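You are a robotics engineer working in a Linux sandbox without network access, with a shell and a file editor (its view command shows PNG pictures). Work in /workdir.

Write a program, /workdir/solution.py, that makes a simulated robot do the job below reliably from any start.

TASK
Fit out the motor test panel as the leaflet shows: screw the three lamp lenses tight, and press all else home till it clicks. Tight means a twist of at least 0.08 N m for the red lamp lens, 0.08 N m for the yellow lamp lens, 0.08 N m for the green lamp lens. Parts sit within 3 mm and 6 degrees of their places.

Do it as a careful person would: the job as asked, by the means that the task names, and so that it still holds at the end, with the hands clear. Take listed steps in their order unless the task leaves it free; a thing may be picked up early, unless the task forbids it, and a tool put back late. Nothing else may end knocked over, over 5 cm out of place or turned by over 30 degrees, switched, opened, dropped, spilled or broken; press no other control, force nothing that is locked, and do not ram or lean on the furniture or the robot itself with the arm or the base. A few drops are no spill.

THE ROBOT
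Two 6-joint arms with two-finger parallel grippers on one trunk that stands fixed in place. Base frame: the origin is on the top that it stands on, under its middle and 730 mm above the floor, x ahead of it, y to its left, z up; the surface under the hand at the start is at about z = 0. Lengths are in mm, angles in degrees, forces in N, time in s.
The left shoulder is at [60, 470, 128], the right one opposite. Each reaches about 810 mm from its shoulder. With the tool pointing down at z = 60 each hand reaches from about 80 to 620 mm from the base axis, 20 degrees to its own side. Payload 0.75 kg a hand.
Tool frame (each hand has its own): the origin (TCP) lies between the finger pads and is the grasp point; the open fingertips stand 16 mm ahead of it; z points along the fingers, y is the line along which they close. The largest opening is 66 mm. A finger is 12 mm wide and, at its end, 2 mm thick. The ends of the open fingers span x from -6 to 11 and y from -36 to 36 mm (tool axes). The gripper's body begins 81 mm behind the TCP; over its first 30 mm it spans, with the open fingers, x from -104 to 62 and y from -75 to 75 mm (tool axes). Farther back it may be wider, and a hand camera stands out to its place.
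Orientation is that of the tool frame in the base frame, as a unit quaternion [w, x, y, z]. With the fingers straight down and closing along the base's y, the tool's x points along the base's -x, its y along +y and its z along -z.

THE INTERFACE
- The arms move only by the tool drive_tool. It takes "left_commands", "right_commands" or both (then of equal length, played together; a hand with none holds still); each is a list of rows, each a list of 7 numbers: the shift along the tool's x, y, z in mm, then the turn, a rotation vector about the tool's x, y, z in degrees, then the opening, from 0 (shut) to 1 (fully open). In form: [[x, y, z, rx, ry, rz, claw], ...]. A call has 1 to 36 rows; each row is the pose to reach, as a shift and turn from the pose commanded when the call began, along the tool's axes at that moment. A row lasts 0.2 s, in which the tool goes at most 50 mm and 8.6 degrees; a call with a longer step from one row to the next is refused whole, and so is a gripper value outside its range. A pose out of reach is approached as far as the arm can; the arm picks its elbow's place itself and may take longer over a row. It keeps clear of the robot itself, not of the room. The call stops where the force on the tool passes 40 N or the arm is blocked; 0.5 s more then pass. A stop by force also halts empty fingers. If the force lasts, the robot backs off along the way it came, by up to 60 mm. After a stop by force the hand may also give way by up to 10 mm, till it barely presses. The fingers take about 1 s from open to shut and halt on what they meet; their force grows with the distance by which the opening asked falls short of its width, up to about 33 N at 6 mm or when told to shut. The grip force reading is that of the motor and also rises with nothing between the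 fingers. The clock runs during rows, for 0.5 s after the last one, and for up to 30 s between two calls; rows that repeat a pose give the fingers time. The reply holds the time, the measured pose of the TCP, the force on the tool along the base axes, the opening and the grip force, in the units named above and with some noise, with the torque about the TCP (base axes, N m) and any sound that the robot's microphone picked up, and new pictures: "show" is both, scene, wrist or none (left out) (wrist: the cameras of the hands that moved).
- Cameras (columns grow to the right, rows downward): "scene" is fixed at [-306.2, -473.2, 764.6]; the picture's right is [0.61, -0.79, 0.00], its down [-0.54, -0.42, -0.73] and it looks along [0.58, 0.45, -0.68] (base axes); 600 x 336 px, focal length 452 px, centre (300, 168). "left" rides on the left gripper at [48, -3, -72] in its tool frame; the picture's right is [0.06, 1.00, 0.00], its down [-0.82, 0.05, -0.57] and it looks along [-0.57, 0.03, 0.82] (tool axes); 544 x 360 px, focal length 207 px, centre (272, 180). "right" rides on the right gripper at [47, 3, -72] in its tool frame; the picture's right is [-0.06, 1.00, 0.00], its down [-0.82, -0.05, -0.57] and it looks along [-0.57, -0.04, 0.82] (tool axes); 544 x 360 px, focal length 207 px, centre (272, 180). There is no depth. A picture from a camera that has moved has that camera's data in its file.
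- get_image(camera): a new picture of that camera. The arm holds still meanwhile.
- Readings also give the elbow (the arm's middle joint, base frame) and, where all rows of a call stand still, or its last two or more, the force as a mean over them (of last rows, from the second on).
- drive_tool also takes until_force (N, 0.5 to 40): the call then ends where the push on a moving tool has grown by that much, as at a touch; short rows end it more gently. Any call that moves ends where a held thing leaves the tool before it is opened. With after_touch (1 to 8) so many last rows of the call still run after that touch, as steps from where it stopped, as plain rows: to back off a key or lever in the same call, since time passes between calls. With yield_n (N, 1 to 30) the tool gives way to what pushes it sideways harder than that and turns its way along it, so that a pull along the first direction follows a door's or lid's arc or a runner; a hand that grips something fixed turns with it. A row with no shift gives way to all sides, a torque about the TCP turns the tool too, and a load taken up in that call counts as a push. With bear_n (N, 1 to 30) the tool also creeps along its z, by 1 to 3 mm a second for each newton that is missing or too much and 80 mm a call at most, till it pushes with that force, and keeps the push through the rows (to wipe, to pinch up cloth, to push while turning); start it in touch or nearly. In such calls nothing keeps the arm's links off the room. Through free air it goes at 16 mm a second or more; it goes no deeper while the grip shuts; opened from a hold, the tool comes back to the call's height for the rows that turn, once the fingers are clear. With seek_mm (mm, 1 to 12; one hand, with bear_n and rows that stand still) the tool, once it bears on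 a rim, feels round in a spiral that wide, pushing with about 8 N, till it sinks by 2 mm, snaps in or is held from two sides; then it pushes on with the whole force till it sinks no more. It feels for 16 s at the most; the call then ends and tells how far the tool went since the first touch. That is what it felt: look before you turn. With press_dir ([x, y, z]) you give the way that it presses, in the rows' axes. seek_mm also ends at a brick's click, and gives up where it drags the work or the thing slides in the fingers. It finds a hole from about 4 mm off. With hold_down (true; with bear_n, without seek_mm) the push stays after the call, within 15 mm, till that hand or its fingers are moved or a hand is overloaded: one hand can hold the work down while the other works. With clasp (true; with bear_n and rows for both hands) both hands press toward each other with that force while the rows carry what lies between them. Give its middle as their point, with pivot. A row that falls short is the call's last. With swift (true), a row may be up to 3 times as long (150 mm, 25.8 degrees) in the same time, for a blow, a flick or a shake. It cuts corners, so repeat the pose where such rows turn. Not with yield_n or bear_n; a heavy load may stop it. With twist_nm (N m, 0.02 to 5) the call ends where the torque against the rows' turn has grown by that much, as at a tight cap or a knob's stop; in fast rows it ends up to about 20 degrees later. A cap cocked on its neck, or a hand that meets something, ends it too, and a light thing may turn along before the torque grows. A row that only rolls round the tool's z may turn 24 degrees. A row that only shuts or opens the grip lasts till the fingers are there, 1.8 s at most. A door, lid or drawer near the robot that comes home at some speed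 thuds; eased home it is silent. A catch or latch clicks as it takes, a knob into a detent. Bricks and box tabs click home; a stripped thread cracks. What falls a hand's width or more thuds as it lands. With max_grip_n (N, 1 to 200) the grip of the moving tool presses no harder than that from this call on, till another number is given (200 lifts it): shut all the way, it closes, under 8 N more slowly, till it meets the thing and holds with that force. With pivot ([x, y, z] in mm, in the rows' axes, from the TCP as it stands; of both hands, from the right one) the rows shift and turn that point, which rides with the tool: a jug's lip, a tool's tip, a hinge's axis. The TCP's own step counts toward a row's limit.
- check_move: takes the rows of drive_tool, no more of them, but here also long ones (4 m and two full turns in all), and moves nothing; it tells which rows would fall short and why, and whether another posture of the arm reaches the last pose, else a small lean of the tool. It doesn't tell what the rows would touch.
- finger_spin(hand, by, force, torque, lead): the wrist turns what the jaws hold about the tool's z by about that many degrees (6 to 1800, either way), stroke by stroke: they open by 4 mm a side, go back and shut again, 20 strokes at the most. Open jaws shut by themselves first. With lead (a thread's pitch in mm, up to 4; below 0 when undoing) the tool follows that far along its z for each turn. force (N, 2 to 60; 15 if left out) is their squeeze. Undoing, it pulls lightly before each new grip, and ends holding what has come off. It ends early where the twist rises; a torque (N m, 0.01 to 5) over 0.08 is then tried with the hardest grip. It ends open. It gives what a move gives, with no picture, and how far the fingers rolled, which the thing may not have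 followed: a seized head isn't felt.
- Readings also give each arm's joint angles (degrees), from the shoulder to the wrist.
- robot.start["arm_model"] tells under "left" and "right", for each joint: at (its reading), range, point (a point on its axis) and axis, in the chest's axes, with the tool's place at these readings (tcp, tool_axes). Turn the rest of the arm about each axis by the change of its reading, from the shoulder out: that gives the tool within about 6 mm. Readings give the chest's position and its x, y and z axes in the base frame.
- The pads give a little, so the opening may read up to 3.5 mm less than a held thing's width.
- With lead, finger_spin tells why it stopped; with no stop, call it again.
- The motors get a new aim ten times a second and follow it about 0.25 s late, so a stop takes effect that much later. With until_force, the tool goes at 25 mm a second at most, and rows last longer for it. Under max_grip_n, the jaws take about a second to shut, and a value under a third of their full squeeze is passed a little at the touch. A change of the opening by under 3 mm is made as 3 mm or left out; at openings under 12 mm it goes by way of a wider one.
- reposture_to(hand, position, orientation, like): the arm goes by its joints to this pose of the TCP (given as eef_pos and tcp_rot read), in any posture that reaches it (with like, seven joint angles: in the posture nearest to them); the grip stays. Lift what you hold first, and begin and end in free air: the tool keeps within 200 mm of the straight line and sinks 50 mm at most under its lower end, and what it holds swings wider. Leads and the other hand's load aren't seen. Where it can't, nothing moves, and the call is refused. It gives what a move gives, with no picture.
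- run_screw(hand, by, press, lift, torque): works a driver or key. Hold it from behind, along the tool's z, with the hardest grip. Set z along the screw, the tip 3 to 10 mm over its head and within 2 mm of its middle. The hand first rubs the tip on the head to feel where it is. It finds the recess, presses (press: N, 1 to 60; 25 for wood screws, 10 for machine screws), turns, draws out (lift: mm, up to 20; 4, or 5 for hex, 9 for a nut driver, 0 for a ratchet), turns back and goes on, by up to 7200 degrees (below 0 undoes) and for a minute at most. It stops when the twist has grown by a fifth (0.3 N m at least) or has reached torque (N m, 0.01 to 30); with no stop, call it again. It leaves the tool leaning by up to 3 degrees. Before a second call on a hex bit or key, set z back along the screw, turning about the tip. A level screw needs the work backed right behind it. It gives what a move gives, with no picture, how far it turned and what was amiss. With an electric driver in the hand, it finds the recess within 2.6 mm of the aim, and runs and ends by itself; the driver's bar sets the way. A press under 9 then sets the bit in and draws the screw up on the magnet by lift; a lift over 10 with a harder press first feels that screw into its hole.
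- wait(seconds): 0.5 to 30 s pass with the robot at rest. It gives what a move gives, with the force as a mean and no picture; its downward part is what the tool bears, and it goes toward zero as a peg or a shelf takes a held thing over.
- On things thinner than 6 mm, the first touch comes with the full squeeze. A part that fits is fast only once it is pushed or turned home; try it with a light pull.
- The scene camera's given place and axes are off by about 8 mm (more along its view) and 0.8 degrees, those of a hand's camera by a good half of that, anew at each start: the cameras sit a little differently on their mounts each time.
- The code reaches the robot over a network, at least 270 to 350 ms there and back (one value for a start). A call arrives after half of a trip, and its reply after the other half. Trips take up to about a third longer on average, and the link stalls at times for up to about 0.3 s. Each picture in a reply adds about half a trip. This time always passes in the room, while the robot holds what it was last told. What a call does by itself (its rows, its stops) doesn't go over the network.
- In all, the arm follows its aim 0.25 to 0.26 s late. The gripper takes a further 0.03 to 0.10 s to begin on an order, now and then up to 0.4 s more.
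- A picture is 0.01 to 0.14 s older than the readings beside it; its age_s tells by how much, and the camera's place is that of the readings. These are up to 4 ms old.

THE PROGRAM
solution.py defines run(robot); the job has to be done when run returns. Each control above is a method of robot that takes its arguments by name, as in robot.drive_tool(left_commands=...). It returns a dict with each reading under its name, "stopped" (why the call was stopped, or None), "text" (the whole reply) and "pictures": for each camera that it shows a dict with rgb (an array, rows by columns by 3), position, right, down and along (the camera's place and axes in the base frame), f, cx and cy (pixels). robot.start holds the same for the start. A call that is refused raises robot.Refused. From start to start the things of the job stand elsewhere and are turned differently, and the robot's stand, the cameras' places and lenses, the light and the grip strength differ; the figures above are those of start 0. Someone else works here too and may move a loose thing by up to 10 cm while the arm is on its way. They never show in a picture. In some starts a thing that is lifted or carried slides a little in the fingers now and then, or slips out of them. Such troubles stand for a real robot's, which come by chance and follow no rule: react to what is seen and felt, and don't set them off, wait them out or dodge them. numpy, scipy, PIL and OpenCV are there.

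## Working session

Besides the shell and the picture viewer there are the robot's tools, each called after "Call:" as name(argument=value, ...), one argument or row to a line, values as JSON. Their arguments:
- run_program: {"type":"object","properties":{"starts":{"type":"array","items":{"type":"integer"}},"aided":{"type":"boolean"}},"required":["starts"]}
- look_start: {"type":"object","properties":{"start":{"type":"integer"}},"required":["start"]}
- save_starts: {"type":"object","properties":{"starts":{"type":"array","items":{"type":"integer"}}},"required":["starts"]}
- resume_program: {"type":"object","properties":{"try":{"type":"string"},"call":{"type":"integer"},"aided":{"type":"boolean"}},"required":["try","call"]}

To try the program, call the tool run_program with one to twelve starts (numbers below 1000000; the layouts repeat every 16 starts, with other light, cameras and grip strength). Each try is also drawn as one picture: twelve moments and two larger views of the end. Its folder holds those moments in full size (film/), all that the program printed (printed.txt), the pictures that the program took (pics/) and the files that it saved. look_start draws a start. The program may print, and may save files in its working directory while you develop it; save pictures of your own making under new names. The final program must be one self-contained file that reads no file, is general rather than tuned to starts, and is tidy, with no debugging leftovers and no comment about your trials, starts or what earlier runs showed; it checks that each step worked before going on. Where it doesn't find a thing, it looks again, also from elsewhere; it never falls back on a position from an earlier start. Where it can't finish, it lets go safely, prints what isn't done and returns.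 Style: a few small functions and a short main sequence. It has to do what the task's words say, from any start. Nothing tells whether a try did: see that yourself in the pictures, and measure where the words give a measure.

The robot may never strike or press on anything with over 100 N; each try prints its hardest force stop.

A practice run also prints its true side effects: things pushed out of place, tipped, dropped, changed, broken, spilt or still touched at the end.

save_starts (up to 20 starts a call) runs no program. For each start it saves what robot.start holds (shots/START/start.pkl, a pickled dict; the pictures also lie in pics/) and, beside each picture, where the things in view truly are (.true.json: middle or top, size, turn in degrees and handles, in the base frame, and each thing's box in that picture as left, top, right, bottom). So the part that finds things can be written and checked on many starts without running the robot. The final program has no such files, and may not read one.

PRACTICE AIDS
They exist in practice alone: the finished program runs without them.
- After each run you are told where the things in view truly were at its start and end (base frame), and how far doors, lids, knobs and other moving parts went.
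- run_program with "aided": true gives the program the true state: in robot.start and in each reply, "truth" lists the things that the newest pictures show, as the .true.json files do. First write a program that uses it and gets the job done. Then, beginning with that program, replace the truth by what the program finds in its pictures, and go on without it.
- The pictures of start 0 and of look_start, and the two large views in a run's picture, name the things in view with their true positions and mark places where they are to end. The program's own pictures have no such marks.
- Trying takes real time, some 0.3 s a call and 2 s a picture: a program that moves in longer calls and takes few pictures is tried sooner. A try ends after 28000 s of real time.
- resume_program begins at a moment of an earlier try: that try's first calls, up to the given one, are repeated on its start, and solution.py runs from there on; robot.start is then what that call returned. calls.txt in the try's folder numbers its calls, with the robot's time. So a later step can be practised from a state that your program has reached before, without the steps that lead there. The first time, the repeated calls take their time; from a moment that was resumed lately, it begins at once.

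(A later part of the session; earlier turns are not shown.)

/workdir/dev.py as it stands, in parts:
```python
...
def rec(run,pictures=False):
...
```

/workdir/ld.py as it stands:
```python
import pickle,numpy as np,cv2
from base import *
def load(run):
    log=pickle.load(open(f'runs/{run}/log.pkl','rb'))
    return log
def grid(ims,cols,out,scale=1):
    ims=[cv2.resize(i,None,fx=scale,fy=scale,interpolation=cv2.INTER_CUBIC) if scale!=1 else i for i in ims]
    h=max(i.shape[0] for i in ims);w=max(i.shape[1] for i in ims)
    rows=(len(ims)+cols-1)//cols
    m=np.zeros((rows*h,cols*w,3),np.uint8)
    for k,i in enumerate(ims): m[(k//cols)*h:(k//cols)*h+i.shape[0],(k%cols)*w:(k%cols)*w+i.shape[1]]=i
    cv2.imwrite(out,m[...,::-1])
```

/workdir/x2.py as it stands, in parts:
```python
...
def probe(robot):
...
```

```bash
cd /workdir; cat src/h_world.py src/i_space.py src/j_plan.py
```

```text
# ---------------------------------------------------------------- what is known about the bench
class Part(Thing):
    """A part is 'lost', 'loose', 'held' or, from when it is put on the panel, 'seated'."""

    def __init__(self, kind):
        super().__init__(kind.shape, None)
        self.kind, self.state = kind, 'lost'


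class Bench:
    def __init__(self, robot):
        self.hands = [Hand(robot, name) for name in SIDE]
        self.parts = [Part(kind) for kind in LEAFLET_ORDER for _ in kind.seats]
        self.trunk, self.panel, self.leaflet, self.boards = Thing(TRUNK, np.eye(4)), None, None, {}
        self.sightings = []

    def fixtures(self):
        return [thing for thing in (self.trunk, self.panel, self.leaflet, *self.boards.values()) if thing]

    def things(self, *apart):
        return [thing for thing in self.fixtures() + [part for part in self.parts if part.state in ('loose', 'seated')] if thing not in apart]

    def sight(self, view, found):
        """Note how the panel looked from a camera, and so learn how far the arms' readings are off."""
        if found.match < 0.6 or found.count < 120:
            return False
        self.panel = self.panel or Thing(PANEL, levelled(found.T))
        doubt = 2 * np.linalg.inv(found.known + np.eye(6) * 1e-3) + np.diag([0.2] * 3 + [0.06] * 3) ** 2
        self.sightings.append((view.hand, view.q, self.panel, inv(found.T) @ view.T, np.linalg.cholesky(np.linalg.inv(doubt)).T))
        self.calibrate()
        return True

    def calibrate(self):
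        """Find the arms' errors and the panel's place that together explain the sightings best."""
        start = self.panel.T

        def misses(x):
            self.panel.T = start @ step((x[24], x[25], 0, 0, 0, x[26]))
            found = [(x[:24].reshape(2, 12) - USUAL_ERRORS) / ERROR_SPREAD, x[24:] / 100]
            for hand, errors in zip(self.hands, x[:24].reshape(2, 12)):
                hand.errors, own = errors, [sighting for sighting in self.sightings[-60:] + self.sightings[:-60][:24] if sighting[0] is hand]
                if own:
                    _, qs, panels, cameras, weights = zip(*own)
                    off = np.linalg.inv(hand.tool(np.array(qs)) @ hand.mount) @ [panel.T for panel in panels] @ cameras
                    turn = np.degrees(off[:, [2, 0, 1], [1, 2, 0]] - off[:, [1, 2, 0], [2, 0, 1]]) / 2
                    found.append(np.einsum('nij,nj->ni', weights, np.c_[off[:, :3, 3], turn]))
            return np.concatenate([part.ravel() for part in found])

        first = np.r_[self.hands[0].errors, self.hands[1].errors, 0, 0, 0]
        misses(least_squares(misses, first, loss='soft_l1', f_scale=2, xtol=1e-4, ftol=1e-4, max_nfev=15).x)

    def balance(self, hand, views):
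        """Take the colour cast out of a camera's pictures: the bare sheet of the panel is grey."""
        bare = apply(self.panel.T, [(x, y, PANEL_TOP + 3) for x, y in ((-40, -30), (35, -15), (-72, 37), (-72, -37), (40, 5))])
        seen = [view.colours(view.pixels(bare)[0][None])[0][view.shows(bare)] / view.balance for view in views]
        hand.balance = 170 / np.median(np.vstack(seen), 0)

    def find_furniture(self, views):
        """Find the two boards and the leaflet."""
        x, y = self.panel.T[:2, 3]
        for shape, side in ((FUSE_BOARD, 1), (RELAY_BOARD, -1)):
            near = best_views(views, np.array([x, y + side * 300, 10]), [self.trunk, self.panel], 4)
            guesses = hunt(shape, (x - 120, x + 120), sorted((y + side * 220, y + side * 400)), range(-24, 25, 8), near[:2], [self.panel])
            found = fit_level(shape, guesses, near, self.things())
            self.boards[side] = Thing(shape, found.T)
            self.boards[side].found = found
        near = sorted(views, key=lambda view: -view.shows(np.array([(500, y + k, 30) for k in range(-300, 301, 20)])).sum())[:5]
        found = fit_level(LEAFLET, hunt(LEAFLET, (520, 700), (y - 180, y + 180), (-8, -4, 0, 4, 8), near[:3]), near)
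        self.leaflet = Thing(LEAFLET, found.T)
        self.leaflet.found = found

    def find_lost(self, views):
        """Look in these views for the parts whose places aren't known."""
        for tint in {part.shape[0].tint for part in self.parts if part.state == 'lost'}:
            tried = []
            patches = [(place, area, view) for view in views for place, area in spots(view, tint, self.fixtures())]
            for place, area, view in sorted(patches, key=lambda patch: np.linalg.norm(patch[2].T[:3, 3] - patch[0])):
                lost = {part.kind: part for part in self.parts if part.state == 'lost' and part.shape[0].tint == tint}
                near = best_views(views, place, self.fixtures(), 4)
                if not near or view.hidden(place[None] - 8 * Z, self.things(*self.fixtures()), 3) or any(np.linalg.norm(place - old) < 12 for old in tried):
                    continue
                tried.append(place)
                tries = [(search(kind, place, near, self.things()), part) for kind, part in lost.items() if 0.15 < area / kind.patch < 2.5]
                if tries:
                    found, part = max(tries, key=lambda tried: tried[0].score)
                    if found.match > 0.45:
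                        part.T, part.state, part.found = found.T, 'loose', found


# ---------------------------------------------------------------- free space
MAP_CORNER, MAP_SIZE, CELL = np.array([-150, -840]), np.array([660, 1120]), 1.5
MARGINS = (2.5, 6, 13)


def skin(points, spacing):
    """Points all over the surface of a convex body."""
    hull = ConvexHull(points)
    found = [hull.points[hull.vertices]]
    for corners in hull.points[hull.simplices]:
        count = int(2 * np.linalg.norm(np.ptp(corners, axis=0)) / spacing) + 1
        i, j = np.triu_indices(count + 1)
        found.append(np.c_[i, j - i, count - j] @ corners / count)
    found = np.vstack(found)
    return found[np.unique(np.round(found / spacing), axis=0, return_index=True)[1]]


BLADE = skin(finger_shape(0)[0].points, 6)
FINGERTIP = BLADE[BLADE[:, 2] > -22]
FINGER = skin(finger_shape(0)[1].points, 16)
PALM = np.vstack([skin(points, 24) for points in (
    box((-24, -77, -108), (24, 77, -77)), box((22, -18, -105), (63, 18, -62)), box((-40, -45, -240), (40, 45, -105)),
    [(x, y, z) for x, z in ((-22, -85), (-104, -100), (-122, -130), (-100, -160), (-22, -160)) for y in (-25, 25)])])


def both_fingers(points, gap):
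    return np.vstack([(points + gap / 2 * Y) * (1, side, 1) for side in (1, -1)])


@functools.lru_cache(40)
def height_patches(shape, T_bytes):
    """For each solid piece of a placed shape: its cells in the map, and its height there when grown by each margin."""
    T, patches = np.frombuffer(T_bytes).reshape(4, 4), []
    for piece in (shape[k] for k in shape.solids):
        cells = (apply(T, piece.points)[:, :2] - MAP_CORNER) / CELL
        low, high = (np.clip(ends, 0, MAP_SIZE).astype(int) for ends in (cells.min(0) - 13, cells.max(0) + 14))
        x, y = (MAP_CORNER[k] + CELL * (np.arange(low[k], high[k]) + 0.5) for k in (0, 1))
        margins = np.array(MARGINS)[:, None, None]
        top = np.full((3, len(x), len(y)), 999.0)
        bottom = -top
        for a, b, c, d in piece.planes @ inv(T):
            z = (margins - d - a * x[:, None] - b * y) / (c if abs(c) > 1e-4 else 1e-4)
            top, bottom = (top, np.maximum(bottom, z)) if c <= -1e-4 else (np.minimum(top, z), bottom)
        patches.append((np.s_[:, low[0]:high[0], low[1]:high[1]], np.where(top > bottom, top - margins, 0).astype(np.float32)))
    return patches


class Space:
    """A map of heights. What is free at one height is free straight above it too."""

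    def __init__(self, things):
        self.heights = np.zeros((3, *MAP_SIZE), np.float32)
        self.heights[:, int((700 - MAP_CORNER[0]) / CELL):] = 999
        for thing in things:
            for cells, heights in height_patches(thing.shape, thing.T.tobytes()):
                self.heights[cells] = np.maximum(self.heights[cells], heights)

    def above(self, points, margin):
        """How high points are above the map, with everything in it grown sideways by one of the margins."""
        i, j = (np.clip((points[..., k] - MAP_CORNER[k]) / CELL, 0, MAP_SIZE[k] - 1).astype(int) for k in (0, 1))
        return points[..., 2] - self.heights[margin, i, j]

    def room(self, tools, points, margin):
        """For each tool pose, the least height of these points of the hand above the map."""
        points = np.c_[points, np.ones(len(points))].astype(np.float32)
        return self.above((tools[:, :3].astype(np.float32) @ points.T).transpose(0, 2, 1), margin).min(1, initial=999)

    def arm_room(self, hand, qs):
        elbow, wrist, _ = links(hand.side, qs)
        forearm = wrist[:, None] + np.linspace(0, 1, 7)[:, None] * (elbow - wrist)[:, None]
        return self.above(forearm[:, :, None] + 40 * np.array([X, -X, Y, -Y, -Z]), 2).min((1, 2), initial=999)

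    def free_room(self, hand, qs, gap):
        """How much room the arm, and what it holds, has to spare at each of these joint positions on its way."""
        points = np.vstack([both_fingers(FINGERTIP[::3], gap), both_fingers(FINGER, gap), PALM])
        if hand.load:
            points = np.vstack([points, apply(hand.load.T, skin(hand.load.shape.corners, 14))])
        return np.minimum(self.room(hand.tool(qs), points, 2) - 12, self.arm_room(hand, qs) - 10)

    def route(self, hand, goal, gap):
        """Joint positions that lead freely to a goal: straight, or by way of higher ones."""
        ends = hand.T, hand.tool(goal)
        lifts = [[hand.joints(shifted(T, max(0, z - T[2, 3]) * Z)) for T in ends] for z in (130, 190, 260)]
        hubs = [hand.joints(pointing_down((x, hand.side * y, 230))) for x, y in ((290, 150), (290, 330), (220, 230))]
        hubs = [np.r_[hub[:5], spin] for hub in hubs for spin in (hand.q[5], (hand.q[5] + goal[5]) / 2, goal[5])]
        best = -np.inf, None
        for via in [[], *lifts, *[[up, hub, over] for up, over in lifts[:2] for hub in hubs]]:
            route = [q for q in via if joint_room(q) > -3] + [goal]
            qs = np.vstack([np.linspace(a, b, int(np.abs(b - a).max() / 2) + 2) for a, b in itertools.pairwise([hand.q, *route])])
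            room = self.free_room(hand, qs, gap)
            room = room.min() - min(0, room[0], room[-1])
            if room >= -1:
                return route
            best = max(best, (room, route), key=lambda tried: tried[0])
        if best[0] < -8:
            raise Trouble(f'the {hand.name} hand finds no free way')
        return best[1]

    def flat_spots(self, radius, near, count):
        """Roomy level places on the table or on a board, some way apart, on which to put a part down."""
        heights = self.heights[0, ::4, ::4]
        x, y = np.meshgrid(*(MAP_CORNER[k] + 4 * CELL * np.arange(heights.shape[k]) for k in (0, 1)), indexing='ij')
        free = 4 * CELL * sum(cv2.distanceTransform((abs(heights - z) < 0.6).astype(np.uint8), cv2.DIST_L2, 5) for z in (0, BOARD_TOP))
        worth = np.minimum(free, radius + 40) - 0.07 * np.hypot(x - near[0], y - near[1])
        worth[(free < radius + 8) | (x < 120) | (x > 500) | (abs(y) > 560)] = -np.inf
        found = []
        while len(found) < count and worth.max() > -np.inf:
            at = np.unravel_index(worth.argmax(), worth.shape)
            found.append(np.array([x[at], y[at], heights[at]]))
            worth[np.hypot(x - x[at], y - y[at]) < 110] = -np.inf
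        return found


# ---------------------------------------------------------------- planning grips, and changes of grip
HOVER, PUT_DOWN_COST = 55, 3.0


def squarely(kind, T):
    """A round part's pose, turned about its own axis so that its y axis is level."""
    if not kind.round or abs(T[2, 2]) > 0.995:
        return T
    y = unit(np.cross(Z, T[:3, 2]))
    return pose(np.c_[np.cross(y, T[:3, 2]), y, T[:3, 2]], T[:3, 3])


class Holds:
    """For each of some grips, the best way for one hand to hold a part at a pose: cost, turn of the part and opening."""

    def __init__(self, hand, kind, T, space, grips, widths, steepest=57):
        tools = squarely(kind, T) @ kind.spins[:, None] @ grips
        lean, slant = np.degrees([np.arccos(np.clip(-tools[..., 2, 2], -1, 1)), np.arcsin(np.minimum(abs(tools[..., 2, 1]), 1))])
        cost = np.where((lean < steepest) & (slant < (8 if kind.round and abs(T[2, 2]) < 0.5 else 28)), 0.5 * (lean / 45) ** 2 + 0.5 * (slant / 15) ** 2, np.inf)
        gaps = np.zeros(cost.shape) + widths
        for width in set(widths):
            chosen = np.isfinite(cost) & (widths == width)
            extra, gaps[chosen] = self.reach_and_room(hand, tools[chosen], width, space)
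            cost[chosen] += extra
        best = cost.argmin(0), np.arange(len(grips))
        self.hand, self.cost, self.tools, self.gaps = hand, cost[best], tools[best], gaps[best]

    @staticmethod
    def reach_and_room(hand, tools, width, space):
        qs = hand.joints(tools)
        room = np.minimum(joint_room(qs), joint_room(hand.joints(tools + pose(0 * UPRIGHT, HOVER * Z) - pose(0 * UPRIGHT))) + 2)
        cost = np.where(room > 0, np.maximum(1 - room / 12, 0) ** 2 + (qs[:, 5] / 300) ** 2, np.inf)
        gaps = np.full(len(tools), width + 16.0)
        for points, margin, least in ((both_fingers(FINGERTIP, width + 6), 0, 0.8), (np.vstack([both_fingers(FINGER, width + 6), PALM]), 1, 4)):
            left = np.isfinite(cost)
            room = space.room(tools[left], points, margin) - least
            cost[left] += np.where(room > 0, 0.6 * np.maximum(1 - room / (2.5 + 4 * margin), 0), np.inf)
        left = np.flatnonzero(np.isfinite(cost))
        wide = space.room(tools[left], both_fingers(np.vstack([FINGERTIP, FINGER]), width + 16), 0) > 0.8
        roomy = np.minimum(space.room(tools[left], both_fingers(FINGERTIP, width + 12), 1), space.room(tools[left], PALM, 2) - 4) > 0.8
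        cost[left] += 0.5 * ~wide + 0.4 * ~roomy + np.where(space.arm_room(hand, qs[left]) > 0, 0, np.inf)
        gaps[left[~wide]] = width + 7
        return cost, gaps


class Plan:
    """How to get a part to its seat: in one grip, or by putting it down on the way and taking it anew."""

    def __init__(self, bench, part, seat):
        self.bench, self.kind, self.seat, self.near = bench, part.kind, seat, part.middle
        self.space = Space(bench.things(part))
        self.stops, self.to_go = None, None

    def holds(self, hand, T, steepest=57):
        return Holds(hand, self.kind, T, self.space, self.kind.grips, self.kind.widths, steepest)

    def onward(self, hand):
        """For each grip, the cost of the rest of the way."""
        cost = self.holds(hand, self.bench.panel.T @ self.seat, self.kind.steepest).cost
        return cost if self.stops is None else np.minimum(cost, (self.tables[hand] + self.to_go[:, None]).min(0, initial=np.inf))

    def weigh_stops(self):
        """List the places to put the part down, and find the cost of going on from each."""
        kind, self.stops = self.kind, []
        for spot in self.space.flat_spots(np.linalg.norm(np.ptp(kind.shape.corners, axis=0)) / 2, (self.near + self.bench.panel.middle) / 2, 4):
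            for R in kind.rests:
                for yaw in [0] if kind.round and abs(R[2, 2]) > 0.9 else range(0, 360, 30):
                    points = kind.shape.corners @ (rot(yaw * Z) @ R).T
                    self.stops.append(pose(rot(yaw * Z) @ R, spot - [*(points.min(0) + points.max(0))[:2] / 2, points[:, 2].min()]))
        for stand in (self.bench.boards[-1].T @ stand for stand in kind.stands):
            if self.space.room(stand[None], skin(kind.shape.corners, 6) * (1, 1, 0), 0)[0] > -1:
                self.stops += [stand @ pose(rot(yaw * Z)) for yaw in (range(0, 360, 90) if len(kind.spins) == 1 else [0])]
        self.tables = {hand: np.array([self.holds(hand, T).cost for T in self.stops]).reshape(-1, len(kind.grips)) for hand in self.bench.hands}
        self.to_go = np.full(len(self.stops), np.inf)
        for _ in range(3):
            ways = [self.tables[hand] + kind.grip_costs + self.onward(hand) for hand in self.bench.hands]
            self.to_go = PUT_DOWN_COST + np.hstack(ways).min(1)

    def take(self, T):
        """The best way to take the part up from this pose: cost, hand, tool pose, width and opening."""
        ways = []
        for hand in self.bench.hands:
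            holds = self.holds(hand, T)
            cost = holds.cost + self.kind.grip_costs + self.onward(hand)
            k = cost.argmin()
            ways.append((cost[k], hand, holds.tools[k], self.kind.widths[k], holds.gaps[k]))
        best = min(ways, key=lambda way: way[0])
        if best[0] > PUT_DOWN_COST + 1 and self.stops is None:
            self.weigh_stops()
            return self.take(T)
        return best

    def put(self, hand, width):
        """The best place for the part as it truly lies in the hand: whether it is the seat, tool pose and opening."""
        def way(T, to_go, steepest=60):
            holds = Holds(hand, self.kind, T, self.space, inv(hand.load.T)[None], np.array([width]), steepest)
            return holds.cost[0] + to_go, to_go == 0, holds.tools[0], holds.gaps[0]
        ways = [way(self.bench.panel.T @ self.seat, 0, self.kind.steepest + 3)]
        if np.isinf(ways[0][0]):
            if self.stops is None:
                self.weigh_stops()
            ways += [way(T, min(to_go, 50)) for T, to_go in zip(self.stops, self.to_go)]
        return min(ways, key=lambda way: way[0])
```

```bash
cd /workdir; cat src/k_look.py src/l_handle.py src/y_rec.py dev.py
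```

```text
# ---------------------------------------------------------------- going about and looking
def park(bench, hand):
    """Take a hand out of the other one's way."""
    home = hand.joints(pointing_down((270, hand.side * 440, 260)))
    if np.abs(hand.q - home)[:3].max() > 8:
        hand.drive(Space(bench.things()).route(hand, home, hand.gap), gap=None if hand.load else FULL_GAP)


def travel(bench, hand, T, gap=None, show='none'):
    for other in bench.hands:
        if other is not hand and other.side * other.T[1, 3] < 330 - min(hand.side * T[1, 3], 0) and hand.side * T[1, 3] < 330:
            park(bench, other)
    hand.drive(Space(bench.things()).route(hand, hand.joints(T), max(hand.gap, gap or 0)), gap=gap, show=show)


def look_from(bench, hand, T):
    travel(bench, hand, T, FULL_GAP, 'wrist')
    return hand.look()


def viewpoints(bench, hand, place, distance):
    """Tool poses from which the hand's camera has a clear view of a place, with their joint positions."""
    turns = [pointing_down((0, 0, 0), yaw, lean) for yaw in range(0, 360, 30) for lean in (0, 18, -18, 35, -35)]
    tools = np.array([shifted(T, place - apply(T, (12, aside, distance))) for T in turns for aside in (-55, 0, 55)])
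    qs = hand.joints(tools)
    good = np.flatnonzero((joint_room(qs) > 3) & (Space(bench.things()).free_room(hand, qs, FULL_GAP) > 5))
    fixtures = [thing for thing in bench.fixtures() if thing not in bench.boards.values()]
    good = [k for k in good if not any(thing.shape.blocks(apply(inv(thing.T), (tools[k] @ hand.mount)[:3, 3]), apply(inv(thing.T), [place + 12 * Z]), 0)
                                       for thing in fixtures)]
    return tools[good], qs[good]


def look_at(bench, hand, place, count=2):
    """Close views of a place from different sides."""
    tools, qs = viewpoints(bench, hand, place, 85)
    sights, views = unit((tools @ hand.mount)[:, :3, 3] - place), []
    cost = 150 * (1 + tools[:, 2, 2]) + 150 * np.maximum(0.85 - sights[:, 2], 0)
    for _ in range(min(count, len(tools))):
        k = np.argmin(cost + np.abs(qs - hand.q).max(1) / 3)
        views.append(look_from(bench, hand, tools[k]))
        cost = cost + 4 * np.maximum(34 - angle(sights, sights[k]), 0)
    return views


def sight_panel(bench, view, reach=0):
    """Use a view of the panel to refine what is known about the arms."""
    guess = slide(PANEL, bench.panel.T, [view], reach, spacing=6)[1] if reach else bench.panel.T
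    return bench.sight(view, fit_panel(view, [guess], bench.things(*bench.fixtures())))


def sweep(hand, places, yaw=0):
    """Views from high over the bench."""
    views = []
    for x, y in places:
        hand.drive([hand.joints(pointing_down((x, hand.side * y, 270), yaw))], gap=FULL_GAP, show='wrist')
        views.append(hand.look())
    return views


def meet_panel(bench, hand):
    """Find the panel from above, then look at it from enough sides to know the arm."""
    for place in ((300, 90), (260, 30), (340, 150), (290, 0), (240, 170), (350, 70)):
        view = sweep(hand, [place])[0]
        xs, ys = [bench.panel.T[k, 3] + np.array([-60, 60]) for k in (0, 1)] if bench.panel else [(200, 420), (-180, 240)]
        if bench.sight(view, fit_panel(view, hunt(PANEL, xs, ys, (-10, -6, -2, 2, 6, 10), [view]))):
            break
    else:
        raise Trouble(f'the {hand.name} hand does not find the panel')
    bench.balance(hand, [hand.renewed(view)])
    bench.leaflet = bench.leaflet or Thing(LEAFLET, pose(p=bench.panel.T[:3, 3] + 245 * X))
    tools, qs = viewpoints(bench, hand, apply(bench.panel.T, (-15, hand.side * 30, 45)), 115)
    seen, views = [view.q], []
    for _ in range(8):
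        novelty = np.min([np.minimum(np.linalg.norm((qs - q) * (1, 1, 1, 1.5, 1.5, 0.7), axis=1), 60) for q in seen], 0)
        k = np.argmax(novelty - np.abs(qs - hand.q).max(1) / 8)
        seen.append(qs[k])
        view = look_from(bench, hand, tools[k])
        views += [view] if sight_panel(bench, view, 15) else []
        if len(views) == 4:
            return bench.balance(hand, [hand.renewed(view) for view in views])
    raise Trouble(f'the {hand.name} camera does not show the panel clearly')


ZONE = [(430, 240), (300, 240), (170, 250), (200, 450), (320, 450), (440, 450)]


def survey(bench):
    """Get to know the cameras, the arms and all that is on the bench."""
    views = []
    for hand in bench.hands:
        own = sweep(hand, ZONE)
        hand.find_mount(own)
        views += own
    for hand in bench.hands:
        meet_panel(bench, hand)
        views += sweep(hand, [(420, 110), (150, 110)])
        hand.drive([hand.joints(pointing_down((270, hand.side * 440, 260)))])
    for view in views:
        sight_panel(bench, view.hand.renewed(view), 8)
    views = [view.hand.renewed(view) for view in views]
    bench.find_furniture(views)
    bench.find_lost(views)


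# ---------------------------------------------------------------- taking up and putting down
def locate(bench, part):
    """Look closely at a part, and return the views."""
    hand = max(bench.hands, key=lambda hand: hand.side * (part.middle[1] - 40))
    views = look_at(bench, hand, part.middle)
    others = bench.things(part)
    found = max(fit_part(part.kind, part.T, views, others), search(part.kind, apply(part.T, part.shape[0].middle), views, others),
                key=lambda found: found.score)
    note('locate', part.kind.name, found.match, found.count, unstep(found.T), apply(found.T, part.shape.middle) - part.middle, views=views, things=[Thing(part.shape, found.T)])
    if found.match < 0.45:
        part.state = 'lost'
        bench.find_lost(views)
        raise Trouble(f'the {part.kind.name} is not where it was')
    part.T = found.T
    return views


def look_in_hand(hand, width, views):
    """Fit the held part to views from the hand's own camera."""
    load = hand.load
    views = [View(view.picture, hand.mount, [Thing(finger_shape(round(width)), np.eye(4))], hand.balance) for view in views]
    found = fit(load.shape, load.T, views, (3, 0.7, 3, 2, 6, 2), pose(p=(0, 0, 8)), (10, 7, 5, 3, 2, 2), spacing=4, grow=1)
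    note('in hand', found.match, found.count, unstep(found.T @ inv(load.T)), views=views, things=[Thing(load.shape, found.T)])
    return found


def pick(bench, part, views, hand, tool, width, gap):
    """Take a part up, after a last look at it."""
    view = look_from(bench, hand, shifted(tool, HOVER * Z))
    last = fit_part(part.kind, part.T, [view], bench.things(part), (2, 2, 1, 3, 3, 5))
    note('last look', last.match, last.count, apply(last.T, part.shape.middle) - part.middle, views=[view], things=[Thing(part.shape, last.T)])
    tool = shifted(tool, (apply(last.T, part.shape.middle) - part.middle) * (1, 1, 0.5))
    part.T = last.T
    hand.line(shifted(tool, 22 * Z), gap=gap)
    hand.line(tool, 60)
    note('at grip', pose_gap(tool, hand.T), hand.force)
    hand.settle(tool, 1.3)
    before = hand.T
    hand.set_gap(0)
    note('shut', hand.gap, width, hand.reply[hand.name + '_finger_force'], pose_gap(before, hand.T), hand.force)
    if not width - 5 < hand.gap < width + 2.5:
        hand.set_gap(gap)
        hand.line(shifted(tool, HOVER * Z))
        raise Trouble(f'the grip on the {part.kind.name} missed')
    T = inv(hand.T) @ part.T
    hand.load, part.state = Thing(part.shape, shifted(T, -apply(T, part.shape.middle)[1] * Y)), 'held'
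    hand.line(shifted(hand.T, (HOVER + 15) * Z), show='wrist')
    view = hand.look()
    hand.load.T = look_in_hand(hand, width, [view]).T
    return view


def put_down(bench, part, hand, tool, gap):
    travel(bench, hand, shifted(tool, HOVER * Z))
    hand.line(shifted(tool, 4 * Z))
    hand.settle(shifted(tool, 4 * Z), 1.3)
    hand.line(shifted(tool, -1 * Z), 30)
    note('put', pose_gap(tool, hand.T), hand.force)
    part.T, part.state, hand.load = hand.T @ hand.load.T, 'loose', None
    hand.set_gap(gap)
    hand.line(shifted(hand.T, HOVER * Z))


import os, pickle, time
np.set_printoptions(suppress=True, precision=2, linewidth=200)
START = int(os.getcwd().split('start')[-1].split('_')[0]) if 'start' in os.getcwd() else -1
REC = None
NOTE_N = [0]


def _dots(im, v, things, M):
    for t in things:
        s = outline(t.shape, t.T, v, spacing=2)
        if not len(s):
            continue
        u, _ = v.pixels(apply(t.T, s[:, :3]))
        g, su = find_edges(t.shape, s, u, v, 2)
        for p, a, b in zip(u @ M[:, :2].T + M[:, 2], g, su):
            cv2.circle(im, tuple(np.round(p).astype(int)), 1, (0, 255, 255) if abs(a) < .8 and b > .3 else (255, 0, 255), -1)
    return im


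def _crop(v, things, w=50, size=240):
    uv, z = v.pixels(things[0].middle[None])
    w = max(w * .7, np.linalg.norm(np.ptp(things[0].shape.corners, axis=0)) * .65)
    sc = size / (2 * v.f * w / max(z[0], 30))
    M = np.array([[sc, 0, size / 2 - sc * uv[0, 0]], [0, sc, size / 2 - sc * uv[0, 1]]])
    im = np.clip(255 * (np.clip(v.rgb * v.balance, 0, 255) / 255) ** .8, 0, 255).astype(np.uint8)
    return _dots(cv2.warpAffine(im, M, (size, size), flags=cv2.INTER_CUBIC), v, things, M)


def note(*what, views=(), things=()):
    text = ' '.join(('%.2f' % w if isinstance(w, (float, np.floating)) else ' '.join(str(w).split()).replace('[ ', '[')) for w in what)
    line = '%d %.0fs %s' % (REC.n if REC else 0, REC.clock if REC else 0, text)
    if REC and REC.live:
        open('notes.txt', 'a').write(line + '\n')
    else:
        print(line)
    for v in views:
        os.makedirs('n', exist_ok=True)
        im = _crop(v, things)
        cv2.putText(im, line[:34], (2, 12), 0, .42, (255, 255, 255))
        NOTE_N[0] += 1
        cv2.imwrite('n/%04d_%04d.jpg' % (REC.n if REC else 0, NOTE_N[0]), im[..., ::-1])


class Recorder:
    """Logs every call and its reply."""
    live = True

    def __init__(self, robot):
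        global REC
        REC, self.robot, self.n, self.clock, self.Refused = self, robot, 0, 0, robot.Refused
        self.file, self.start, self.truth = open('rec.pkl', 'wb'), robot.start, {}
        self.keep('start', {}, robot.start)

    def keep(self, name, args, reply):
        slim = dict(reply) if isinstance(reply, dict) else reply
        if isinstance(reply, dict):
            self.clock = reply.get('clock', self.clock)
            slim['pictures'] = {k: {**p, 'rgb': cv2.imencode('.png', np.asarray(p['rgb']))[1]} for k, p in (reply.get('pictures') or {}).items()}
            self.truth = reply.get('truth', self.truth)
            extra = [l for l in reply.get('text', '').split('\n') if l and not l.startswith(("stops so far", 'left_', 'right_', 'clock', 'chest', 'left joints', 'right joints'))]
            if extra and name not in ('start', 'get_image'):
                note('   >', name, ' | '.join(e[:260] for e in extra if 'picture' not in e and 'truth' not in e[:8])) if any('picture' not in e and 'truth' not in e[:8] for e in extra) else None
        pickle.dump((name, args, slim), self.file)
        self.file.flush()

    def __getattr__(self, name):
        def call(**args):
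            try:
                reply = getattr(self.robot, name)(**args)
            except self.robot.Refused as refusal:
                note('   > REFUSED', name, refusal)
                self.keep(name, args, str(refusal))
                raise
            self.n += 1
            self.keep(name, args, reply)
            return reply
        return call


def save_state(bench, tag):
    index = {id(t): k for k, t in enumerate(bench.hands)}
    state = dict(hands=[{k: v for k, v in h.__dict__.items() if k not in ('robot', 'reply', 'load')} for h in bench.hands],
                 loads=[h.load and h.load.T for h in bench.hands],
                 parts=[{k: v for k, v in p.__dict__.items() if k not in ('kind', 'shape', 'found')} for p in bench.parts], panel=bench.panel.T, leaflet=bench.leaflet.T,
                 boards={k: b.T for k, b in bench.boards.items()}, sightings=[(index[id(s[0])], s[1], *s[3:]) for s in bench.sightings])
    pickle.dump(state, open('state_%d.pkl' % REC.n, 'wb'))
    note('STATE', tag)


def load_state(robot, path):
    state, bench = pickle.load(open(path, 'rb')), Bench.__new__(Bench)
    bench.parts = [Part(kind) for kind in LEAFLET_ORDER for _ in kind.seats]
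    for p, d in zip(bench.parts, state['parts']):
        p.__dict__.update(d)
    bench.hands = []
    for d, T in zip(state['hands'], state['loads']):
        h = Hand.__new__(Hand)
        h.__dict__.update(d, robot=robot, reply={}, heard='', load=None if T is None else Thing([p for p in bench.parts if p.state == 'held'][0].shape, T))
        bench.hands.append(h)
    bench.robot, bench.trunk, bench.panel, bench.leaflet = robot, Thing(TRUNK, np.eye(4)), Thing(PANEL, state['panel']), Thing(LEAFLET, state['leaflet'])
    bench.boards = {1: Thing(FUSE_BOARD, state['boards'][1]), -1: Thing(RELAY_BOARD, state['boards'][-1])}
    bench.sightings = [(bench.hands[s[0]], s[1], bench.panel, *s[2:]) for s in state['sightings']]
    return bench


"""development helpers: loads the src parts into one namespace"""
import glob,pickle,os,sys,time,json
_src=''.join(open(f).read() for f in sorted(glob.glob('/workdir/src/[a-y]_*.py')))
open('/workdir/_all.py','w').write(_src)
exec(compile(_src,'/workdir/_all.py','exec'),globals())
from ld import grid,load
np.set_printoptions(suppress=True,precision=2,linewidth=200)
def rgb8(v,gamma=1.): return np.clip(255*(np.clip(v.rgb*v.balance,0,255)/255)**gamma,0,255).astype(np.uint8)
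def dots(im,v,things,M,others=(),spacing=1.5):
    for t in things:
        s=outline(t.shape,t.T,v,[o for o in others if o is not t],spacing=spacing)
        if not len(s): continue
        u,_=v.pixels(apply(t.T,s[:,:3]));g,su=find_edges(t.shape,s,u,v,2)
        for p,a,b in zip(u@M[:,:2].T+M[:,2],g,su): cv2.circle(im,tuple(np.round(p).astype(int)),1,(0,255,255) if abs(a)<.8 and b>.3 else (255,0,255),-1)
    return im
def draw(v,things,scale=2,gamma=.9,others=()):
    M=np.array([[scale,0,(scale-1)/2],[0,scale,(scale-1)/2]],float)
    return dots(cv2.warpAffine(rgb8(v,gamma),M,(int(544*scale),int(360*scale)),flags=cv2.INTER_CUBIC),v,things,M,others,5/scale)
def crop(v,things,c=None,w=45,size=260,others=(),gamma=.9):
    c=things[0].middle if c is None else c
    uv,z=v.pixels(c[None]);r=v.f*w/z[0];sc=size/(2*r)
    M=np.array([[sc,0,size/2-sc*uv[0,0]],[0,sc,size/2-sc*uv[0,1]]])
    return dots(cv2.warpAffine(rgb8(v,gamma),M,(size,size),flags=cv2.INTER_CUBIC),v,things,M,others,max(1.5,5/sc))
def rec(run,pictures=False):
    f=open('/workdir/runs/%s/rec.pkl'%run,'rb');out=[]
    while True:
        try: n,a,r=pickle.load(f)
        except EOFError: return out
        if isinstance(r,dict):
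            if pictures:
                for p in r['pictures'].values(): p['rgb']=cv2.imdecode(p['rgb'],1)
            out.append((n,a,r))
def notes_pic(run,lo,hi,out='v/a.png',cols=7):
    fs=[f for f in sorted(glob.glob('/workdir/runs/%s/n/*.jpg'%run)) if lo<=int(os.path.basename(f)[:4])<=hi]
    grid([cv2.imread(f)[...,::-1] for f in fs],cols,out)
```

```bash
cd /workdir; ls runs/008_start7 runs/008_start7/film; cat runs/008_start7/printed.txt | tail; head -c 1500 runs/008_start7/calls.txt; ls runs/ | head -40; ls runs/*.png runs/*.txt 2>/dev/null
```

```text
runs/008_start7:
calls.txt
film
film.png
n
notes.txt
pics
printed.txt
rec.pkl
solution.py

runs/008_start7/film:
00_0s.png
01_25s.png
02_48s.png
03_72s.png
04_107s.png
05_144s.png
06_182s.png
07_234s.png
08_291s.png
09_366s.png
10_459s.png
11_551s.png
1 1.1 s reposture_to
2 4.7 s drive_tool
3 5.8 s reposture_to
4 8.0 s drive_tool
5 10.2 s drive_tool
6 13.3 s drive_tool
7 15.4 s drive_tool
8 17.2 s drive_tool
9 18.8 s drive_tool
10 21.1 s drive_tool
11 24.6 s drive_tool
12 26.9 s drive_tool
13 28.5 s drive_tool
14 30.5 s drive_tool
15 32.3 s drive_tool
16 34.1 s drive_tool
17 35.5 s drive_tool
18 40.1 s drive_tool
19 42.0 s drive_tool
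20 43.6 s drive_tool
21 45.6 s drive_tool
22 47.6 s drive_tool
23 49.6 s drive_tool
24 51.6 s drive_tool
25 53.6 s drive_tool
26 55.6 s drive_tool
27 57.6 s drive_tool
28 59.6 s drive_tool
29 61.6 s drive_tool
30 63.6 s drive_tool
31 65.6 s drive_tool
32 67.6 s drive_tool
33 69.7 s drive_tool
34 72.2 s drive_tool
35 74.2 s drive_tool
36 76.2 s drive_tool
37 78.2 s drive_tool
38 83.0 s drive_tool
39 87.8 s drive_tool
40 92.7 s drive_tool
41 97.5 s drive_tool
42 102.3 s drive_tool
43 107.1 s drive_tool
44 111.9 s drive_tool
45 116.7 s drive_tool
46 121.5 s drive_tool
47 126.3 s drive_tool
48 129.5 s drive_tool
49 130.9 s drive_tool
50 135.6 s drive_tool
51 137.4 s drive_tool
52 139.5 s drive_tool
53 141.5 s drive_tool
54 143.5 s drive_tool
55 145.5 s drive_tool
56 147.5 s drive_tool
57 150.0 s drive_tool
58 152.0 s drive_tool
59 154.0 s drive_tool
60 156.0 s drive_tool
61 158.0 s drive_tool
62 160.6 s drive_tool
63 162.6 s drive_tool
64 164.6 s drive_tool
65 166.6 s drive_tool
66 168.6 s drive_tool
67 170.6 s drive_tool
68 172.6 s drive_tool
69 177.5 s drive_tool
70 182.3 s drive_tool
71 187.1 s002_start4
003_start0
004_start0
004_start10
004_start14
004_start5
005_start1
005_start10
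005_start11
005_start16
005_start2
005_start3
005_start4
005_start5
005_start6
005_start7
005_start8
005_start9
006_start1
006_start16
006_start2
006_start3
006_start7
007_start1
007_start16
007_start2
007_start3
007_start7
008_start1
008_start16
008_start2
008_start3
008_start5
008_start7
```

```bash
cd /workdir; python3 - <<'E'
from dev import *
r=rec('008_start7')
for i,(n,a,rep) in enumerate(r[:40]):
    if i>=14:
        print(i,n,rep['clock'],rep['right_eef_pos'],np.array(rep['right_joint angles']),rep['right_contact_force'],rep['right_torque'],rep['right_finger_gap'],rep['right_finger_force'], {k:(len(v) if isinstance(v,list) else v) for k,v in a.items()})
E
```

```text
14 drive_tool 30.5 [256.7, 2.7, 68.1] [66.4 40.3  0.  59.7  2.6 86.7 -6.5] [-5.9, -13.3, -5.3] [0.3, -0.16, -0.01] 25.8 33.1 {'right_commands': 6, 'show': 'none'}
15 drive_tool 32.3 [256.9, 2.8, 68.1] [66.4 40.3  0.  59.6  2.5 86.6 -6.5] [3.6, 7.9, 7.3] [-0.24, 0.14, -0.03] 25.8 32.7 {'right_commands': 5, 'show': 'none'}
16 drive_tool 34.1 [256.5, 2.3, 68.5] [66.4 40.3  0.  59.6  2.5 86.9 -6.5] [-3.4, -8.1, -3.6] [0.28, -0.2, -0.02] 25.8 33.1 {'right_commands': 5, 'show': 'none'}
17 drive_tool 35.5 [256.6, 2.3, 68.9] [66.4 40.3  0.  59.6  2.5 86.9 -6.5] [-1.4, -3.7, -2.0] [0.13, 0.01, -0.05] 36.8 0.1 {'right_commands': 2, 'show': 'none'}
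18 drive_tool 40.1 [253.9, -5.1, 67.7] [  65.6   33.     0.    72.5    4.6   74.2 -144.8] [4.3, 11.8, -1.5] [-0.11, -0.02, -0.02] 36.8 0.1 {'right_commands': 19, 'show': 'none'}
19 drive_tool 42.0 [253.9, -6.3, 67.8] [  65.5   32.9    0.    72.7    4.7   74.3 -159.8] [-2.4, -6.7, -4.0] [0.23, -0.03, -0.01] 36.8 0.1 {'right_commands': 5, 'show': 'none'}
20 drive_tool 43.6 [253.3, -4.3, 69.1] [  65.7   32.9    0.    72.4    4.6   74.2 -159.5] [2.0, 3.1, -0.2] [0.2, -0.02, -0.01] 36.8 0.0 {'right_commands': 4, 'show': 'none'}
21 drive_tool 45.6 [253.3, -5.1, 69.9] [  65.7   32.9    0.    72.3    4.5   74.5 -159.5] [-4.1, -7.3, 0.0] [0.21, -0.21, -0.02] 25.5 9.8 {'right_commands': 2, 'max_grip_n': 12}
22 drive_tool 47.6 [253.1, -3.3, 68.7] [  65.7   32.9    0.    72.5    4.7   73.9 -139.5] [0.0, -0.7, 1.1] [-0.24, 0.03, 0.0] 25.5 9.9 {'right_commands': 6, 'show': 'none'}
23 drive_tool 49.6 [252.3, -2.7, 69.9] [  65.8   32.9    0.    72.3    4.8   74.  -119.6] [-2.8, -5.1, 0.8] [-0.15, -0.02, 0.06] 25.5 10.1 {'right_commands': 6, 'show': 'none'}
24 drive_tool 51.6 [253.8, -1.3, 71.5] [ 65.8  32.9   0.   71.9   4.5  74.1 -99.2] [0.8, -0.8, 1.4] [-0.04, 0.1, 0.0] 25.5 9.9 {'right_commands': 6, 'show': 'none'}
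25 drive_tool 53.6 [253.9, -0.3, 73.4] [ 65.8  33.    0.   71.5   4.6  74.5 -79.4] [-2.1, -5.6, 0.8] [0.0, 0.08, 0.0] 25.5 9.4 {'right_commands': 6, 'show': 'none'}
26 drive_tool 55.6 [254.2, 0.0, 73.6] [ 65.8  33.    0.   71.3   4.6  74.5 -59.3] [-4.1, -8.1, 1.2] [-0.06, 0.1, 0.0] 25.5 9.9 {'right_commands': 6, 'show': 'none'}
27 drive_tool 57.6 [254.7, 1.3, 73.5] [ 65.8  33.3   0.   70.8   4.7  74.7 -39.5] [-6.6, -12.9, -1.6] [0.14, -0.17, 0.02] 25.5 9.4 {'right_commands': 6, 'show': 'none'}
28 drive_tool 59.6 [255.9, 1.4, 73.8] [ 65.6  33.4   0.   70.7   4.8  74.7 -19.9] [-3.2, -9.0, 0.8] [0.04, -0.07, 0.04] 25.5 9.4 {'right_commands': 6, 'show': 'none'}
29 drive_tool 61.6 [257.5, 0.7, 73.8] [65.5 33.5  0.  70.5  4.7 74.9  0.3] [-3.5, -7.8, 1.6] [-0.14, 0.16, 0.06] 25.5 9.5 {'right_commands': 6, 'show': 'none'}
30 drive_tool 63.6 [257.8, 1.2, 73.9] [65.4 33.5  0.  70.4  4.7 74.9 20.1] [-2.3, -5.2, 0.2] [-0.07, 0.1, 0.02] 25.5 9.8 {'right_commands': 6, 'show': 'none'}
31 drive_tool 65.6 [259.0, 0.3, 72.1] [65.3 33.5  0.  70.7  4.8 74.5 40. ] [2.6, 5.3, 3.2] [-0.21, 0.16, 0.02] 25.5 9.8 {'right_commands': 6, 'show': 'none'}
32 drive_tool 67.6 [259.7, -1.3, 70.1] [65.1 33.6  0.  71.1  4.8 74.4 59.7] [3.6, 5.8, 2.8] [-0.21, 0.16, 0.04] 25.5 10.3 {'right_commands': 6, 'show': 'none'}
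33 drive_tool 69.7 [259.4, -2.9, 68.7] [65.1 33.6  0.  71.4  4.7 74.5 79.7] [-0.1, 1.3, 2.9] [-0.16, 0.02, 0.1] 25.5 10.1 {'right_commands': 6, 'show': 'none'}
34 drive_tool 72.2 [258.8, -4.0, 68.1] [65.1 33.3  0.  71.9  4.9 74.1 99.9] [5.5, 10.2, 6.5] [-0.29, 0.19, 0.06] 25.5 10.1 {'right_commands': 6, 'show': 'none'}
35 drive_tool 74.2 [257.7, -4.6, 67.9] [ 65.1  33.2   0.   72.1   4.8  74.1 119.4] [4.4, 9.0, 7.4] [-0.34, 0.11, 0.11] 25.2 9.3 {'right_commands': 6, 'show': 'none'}
36 drive_tool 76.2 [256.8, -5.1, 67.6] [ 65.2  32.9   0.   72.7   4.8  73.7 139.7] [4.9, 11.7, 6.2] [-0.34, 0.11, 0.13] 25.2 9.3 {'right_commands': 6, 'show': 'none'}
37 drive_tool 78.2 [255.7, -5.2, 67.6] [ 65.4  32.9   0.   72.8   4.8  73.7 160. ] [3.7, 7.9, 3.9] [-0.31, 0.09, 0.1] 25.2 9.8 {'right_commands': 6, 'show': 'none'}
38 drive_tool 83.0 [256.5, -5.0, 67.8] [ 65.3  33.4   0.   71.9   4.6  74.7 144.4] [0.7, 1.9, 0.7] [-0.22, 0.18, -0.06] 25.2 9.3 {'right_commands': 20, 'show': 'none'}
39 drive_tool 87.8 [257.4, -4.8, 68.0] [ 65.3  33.9   0.   70.9   4.4  75.7 128.5] [-4.6, -10.0, -5.1] [0.24, -0.19, -0.03] 25.2 9.9 {'right_commands': 20, 'show': 'none'}
```

```bash
cd /workdir; grep -h -i -B6 -A4 "finger_spin" runs/00[67]_*/notes.txt | cut -c1-420 | head -80
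```

```text
44 144s down 3 [-0.28 -0.11 6.91 -0.08 -0.05 -0.15] [-4. -10.6 -0.2] 24.90
45 146s down 0 [-0.32 -0.14 6.89 0.29 -0.14 -0. ] [-3. -5.6 2.3] 24.90
46 148s down -3 [-0.28 -0.05 6.82 0.41 -0.15 0.06] [-3.1 -5.9 7.3] 24.90
47 150s down -6 [-0.29 -0.08 6.76 0.56 -0.24 0.06] [-0.2 -3.3 11.4] 24.90
48 152s down -10 [-0.41 -0.07 6.67 0.79 -0.33 0.09] [0.2 0.5 14.7] 24.90
49 152s in hand 0.90 48 [0.76 0.1 -0.66 0.53 -1.88 -0.06]
51 226s > finger_spin fingers rolled: 164.0 | strokes: 5
51 226s spin [-2.64 -3.94 6.46 -13.12 -14.97 -168.91] [0.7 2. 0.2] 65.50
52 261s > finger_spin stopped: the force on the tool changed by as much as was asked; the commanded pose is now the measured one | fingers rolled: 0.0 | strokes: 0
52 261s spin [1.21 -2.9 38.29 -13.48 -15.8 -168.78] [-4.8 -9.7 -4.5] 65.50
53 262s open [1.29 -2.83 38.48 -13.45 -15.75 -168.79] [3.1 5. 1.5] 43.50
54 264s up [18.36 3.98 113.57 -13.15 -14.53 -169.58] [-9.4 -18.4 -6.6] 43.50
57 269s result 0.87 [-0.29 0.06 5.5 -1.67 -1.61 -6.62]
--
70 301s down 3 [0.1 -0.09 6.97 0.29 -0.21 -0.14] [0.8 5.4 9. ] 25.50
71 303s down 0 [0.11 -0.2 6.87 0.56 -0.34 0.4 ] [-2.2 -2.7 6.2] 25.50
72 305s down -3 [0.02 -0.05 6.63 0.68 -0.44 0.08] [-3.6 -5.1 9.6] 25.50
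73 307s down -6 [0.14 -0.04 6.33 0.89 -0.43 0.11] [-2.6 -5.3 14.7] 25.50
74 309s down -10 [-0.26 0.23 4.99 1.11 -0.52 -0.17] [-7.3 -15. 10.2] 24.90
75 309s in hand 0.89 49 [0.55 -0.04 -1.56 -0.43 -0.44 -0.12]
77 385s > finger_spin fingers rolled: 248.0 | strokes: 5 | stopped: the twist at the wrist rose to the torque asked for
77 385s spin [1.89 -1.23 -3.18 -10.49 14.53 164.74] [-1.2 0.2 -0.3] 65.50
78 424s > finger_spin fingers rolled: 98.0 | strokes: 3 | stopped: the grip shut on nothing
78 424s spin [4.34 -1.83 -1.8 8.87 -11.56 -141.28] [1.8 3.1 1.8] 28.70
79 426s open [4.19 -2.37 -1.59 8.79 -11.79 -141.22] [-1.7 -2.6 -0.5] 43.50
80 427s up [3.38 1.61 54.53 7.68 -13.49 -141.78] [1.2 1.6 -6.2] 43.50
83 435s result 0.89 [0.03 0.31 5.39 -1.48 -1.55 94.46]
```

View /workdir/runs/008_start7/film.png

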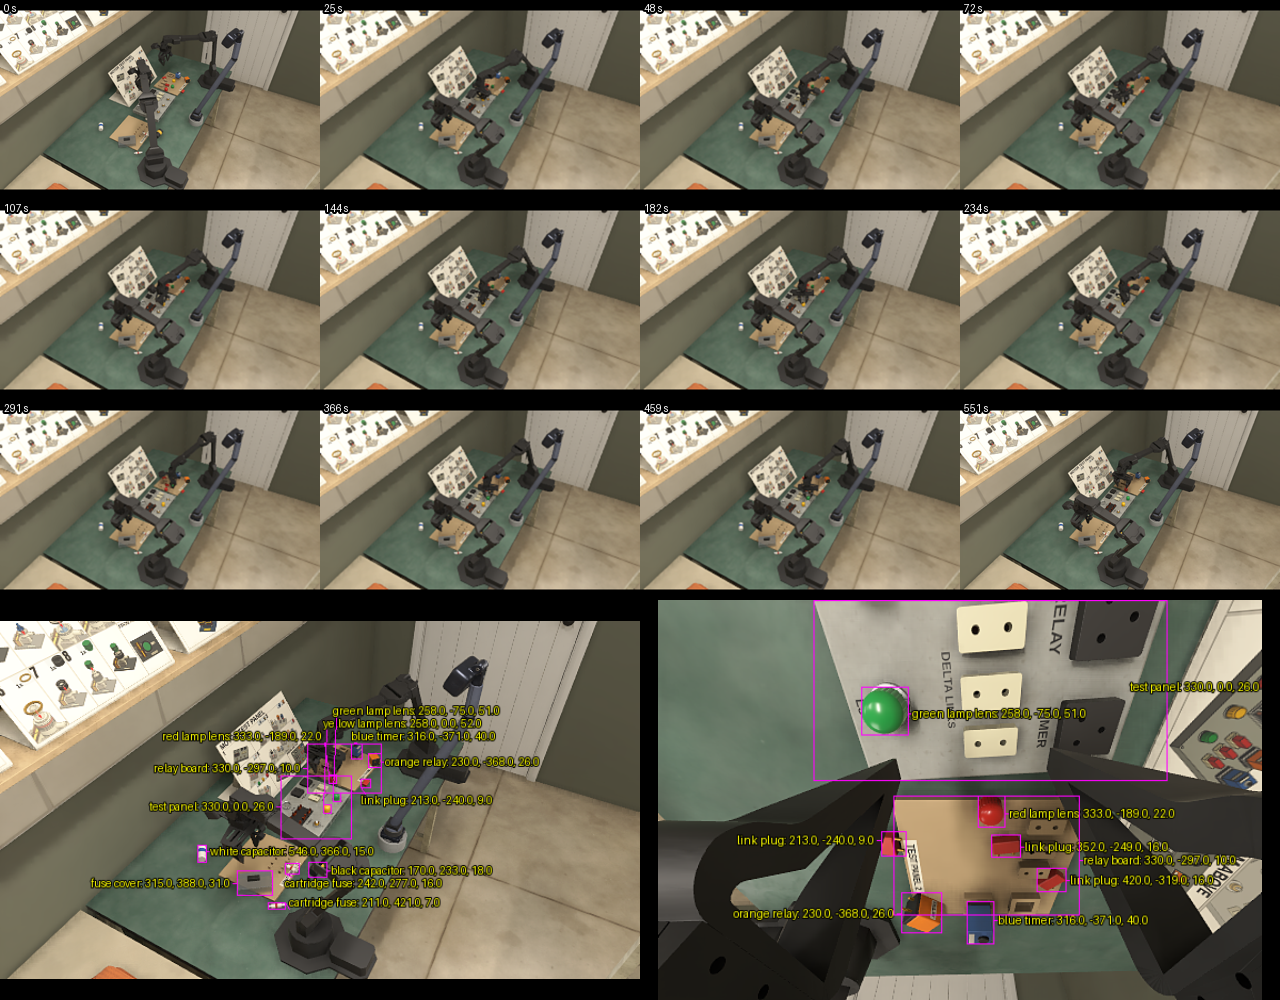

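```bash
cd /workdir; python3 - <<'E'
from dev import *
import collections,re
P=pickle.load(open('runs/008_start5/probe.pkl','rb'))
c=collections.Counter(re.sub(r'[-\d\.]+','#',t)[:230] for s,q,t in P)
for k,v in c.most_common(12): print(v,repr(k))
E
```

```text
499 'every row is in reach'
34 'left hand would fall short: row # (row #: joint # at its end (# is at the shoulder); short by # mm and # degrees; another posture of the arm reaches the last pose)'
31 'right hand would fall short: row # (row #: joint # at its end (# is at the shoulder); short by # mm and # degrees; another posture of the arm reaches the last pose)'
24 "left hand would fall short: row # (row #: the arm would meet the robot's body; short by # mm and # degrees; no clear posture reaches the last pose from here)"
22 "right hand would fall short: row # (row #: the arm would meet the robot's body; short by # mm and # degrees; no clear posture reaches the last pose from here; it does with the tool turned by [#, #, #] degrees about the base axes)"
18 "left hand would fall short: row # (row #: the arm would meet the robot's body; short by # mm and # degrees; no clear posture reaches the last pose from here; it does with the tool turned by [#, #, #] degrees about the base axes)"
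15 "right hand would fall short: row # (row #: the arm would meet the robot's body; short by # mm and # degrees; no clear posture reaches the last pose from here)"
6 'left hand would fall short: row #, # (row #: joint # at its end (# is at the shoulder); short by # mm and # degrees; another posture of the arm reaches the last pose)'
4 'right hand would fall short: row #, # (row #: joint # at its end (# is at the shoulder); short by # mm and # degrees; another posture of the arm reaches the last pose)'
2 'left hand would fall short: row # (row #: joint # at its end (# is at the shoulder); short by # mm and # degrees; no clear posture reaches the last pose from here; it does with the tool turned by [#, #, #] degrees about the base a'
2 'right hand would fall short: row # (row #: joint # at its end (# is at the shoulder); short by # mm and # degrees; no clear posture reaches the last pose from here; it does with the tool turned by [#, #, #] degrees about the base '
1 "left hand would fall short: row # (row #: the arm would meet the robot's body; short by # mm and # degrees; another posture of the arm reaches the last pose)"
```

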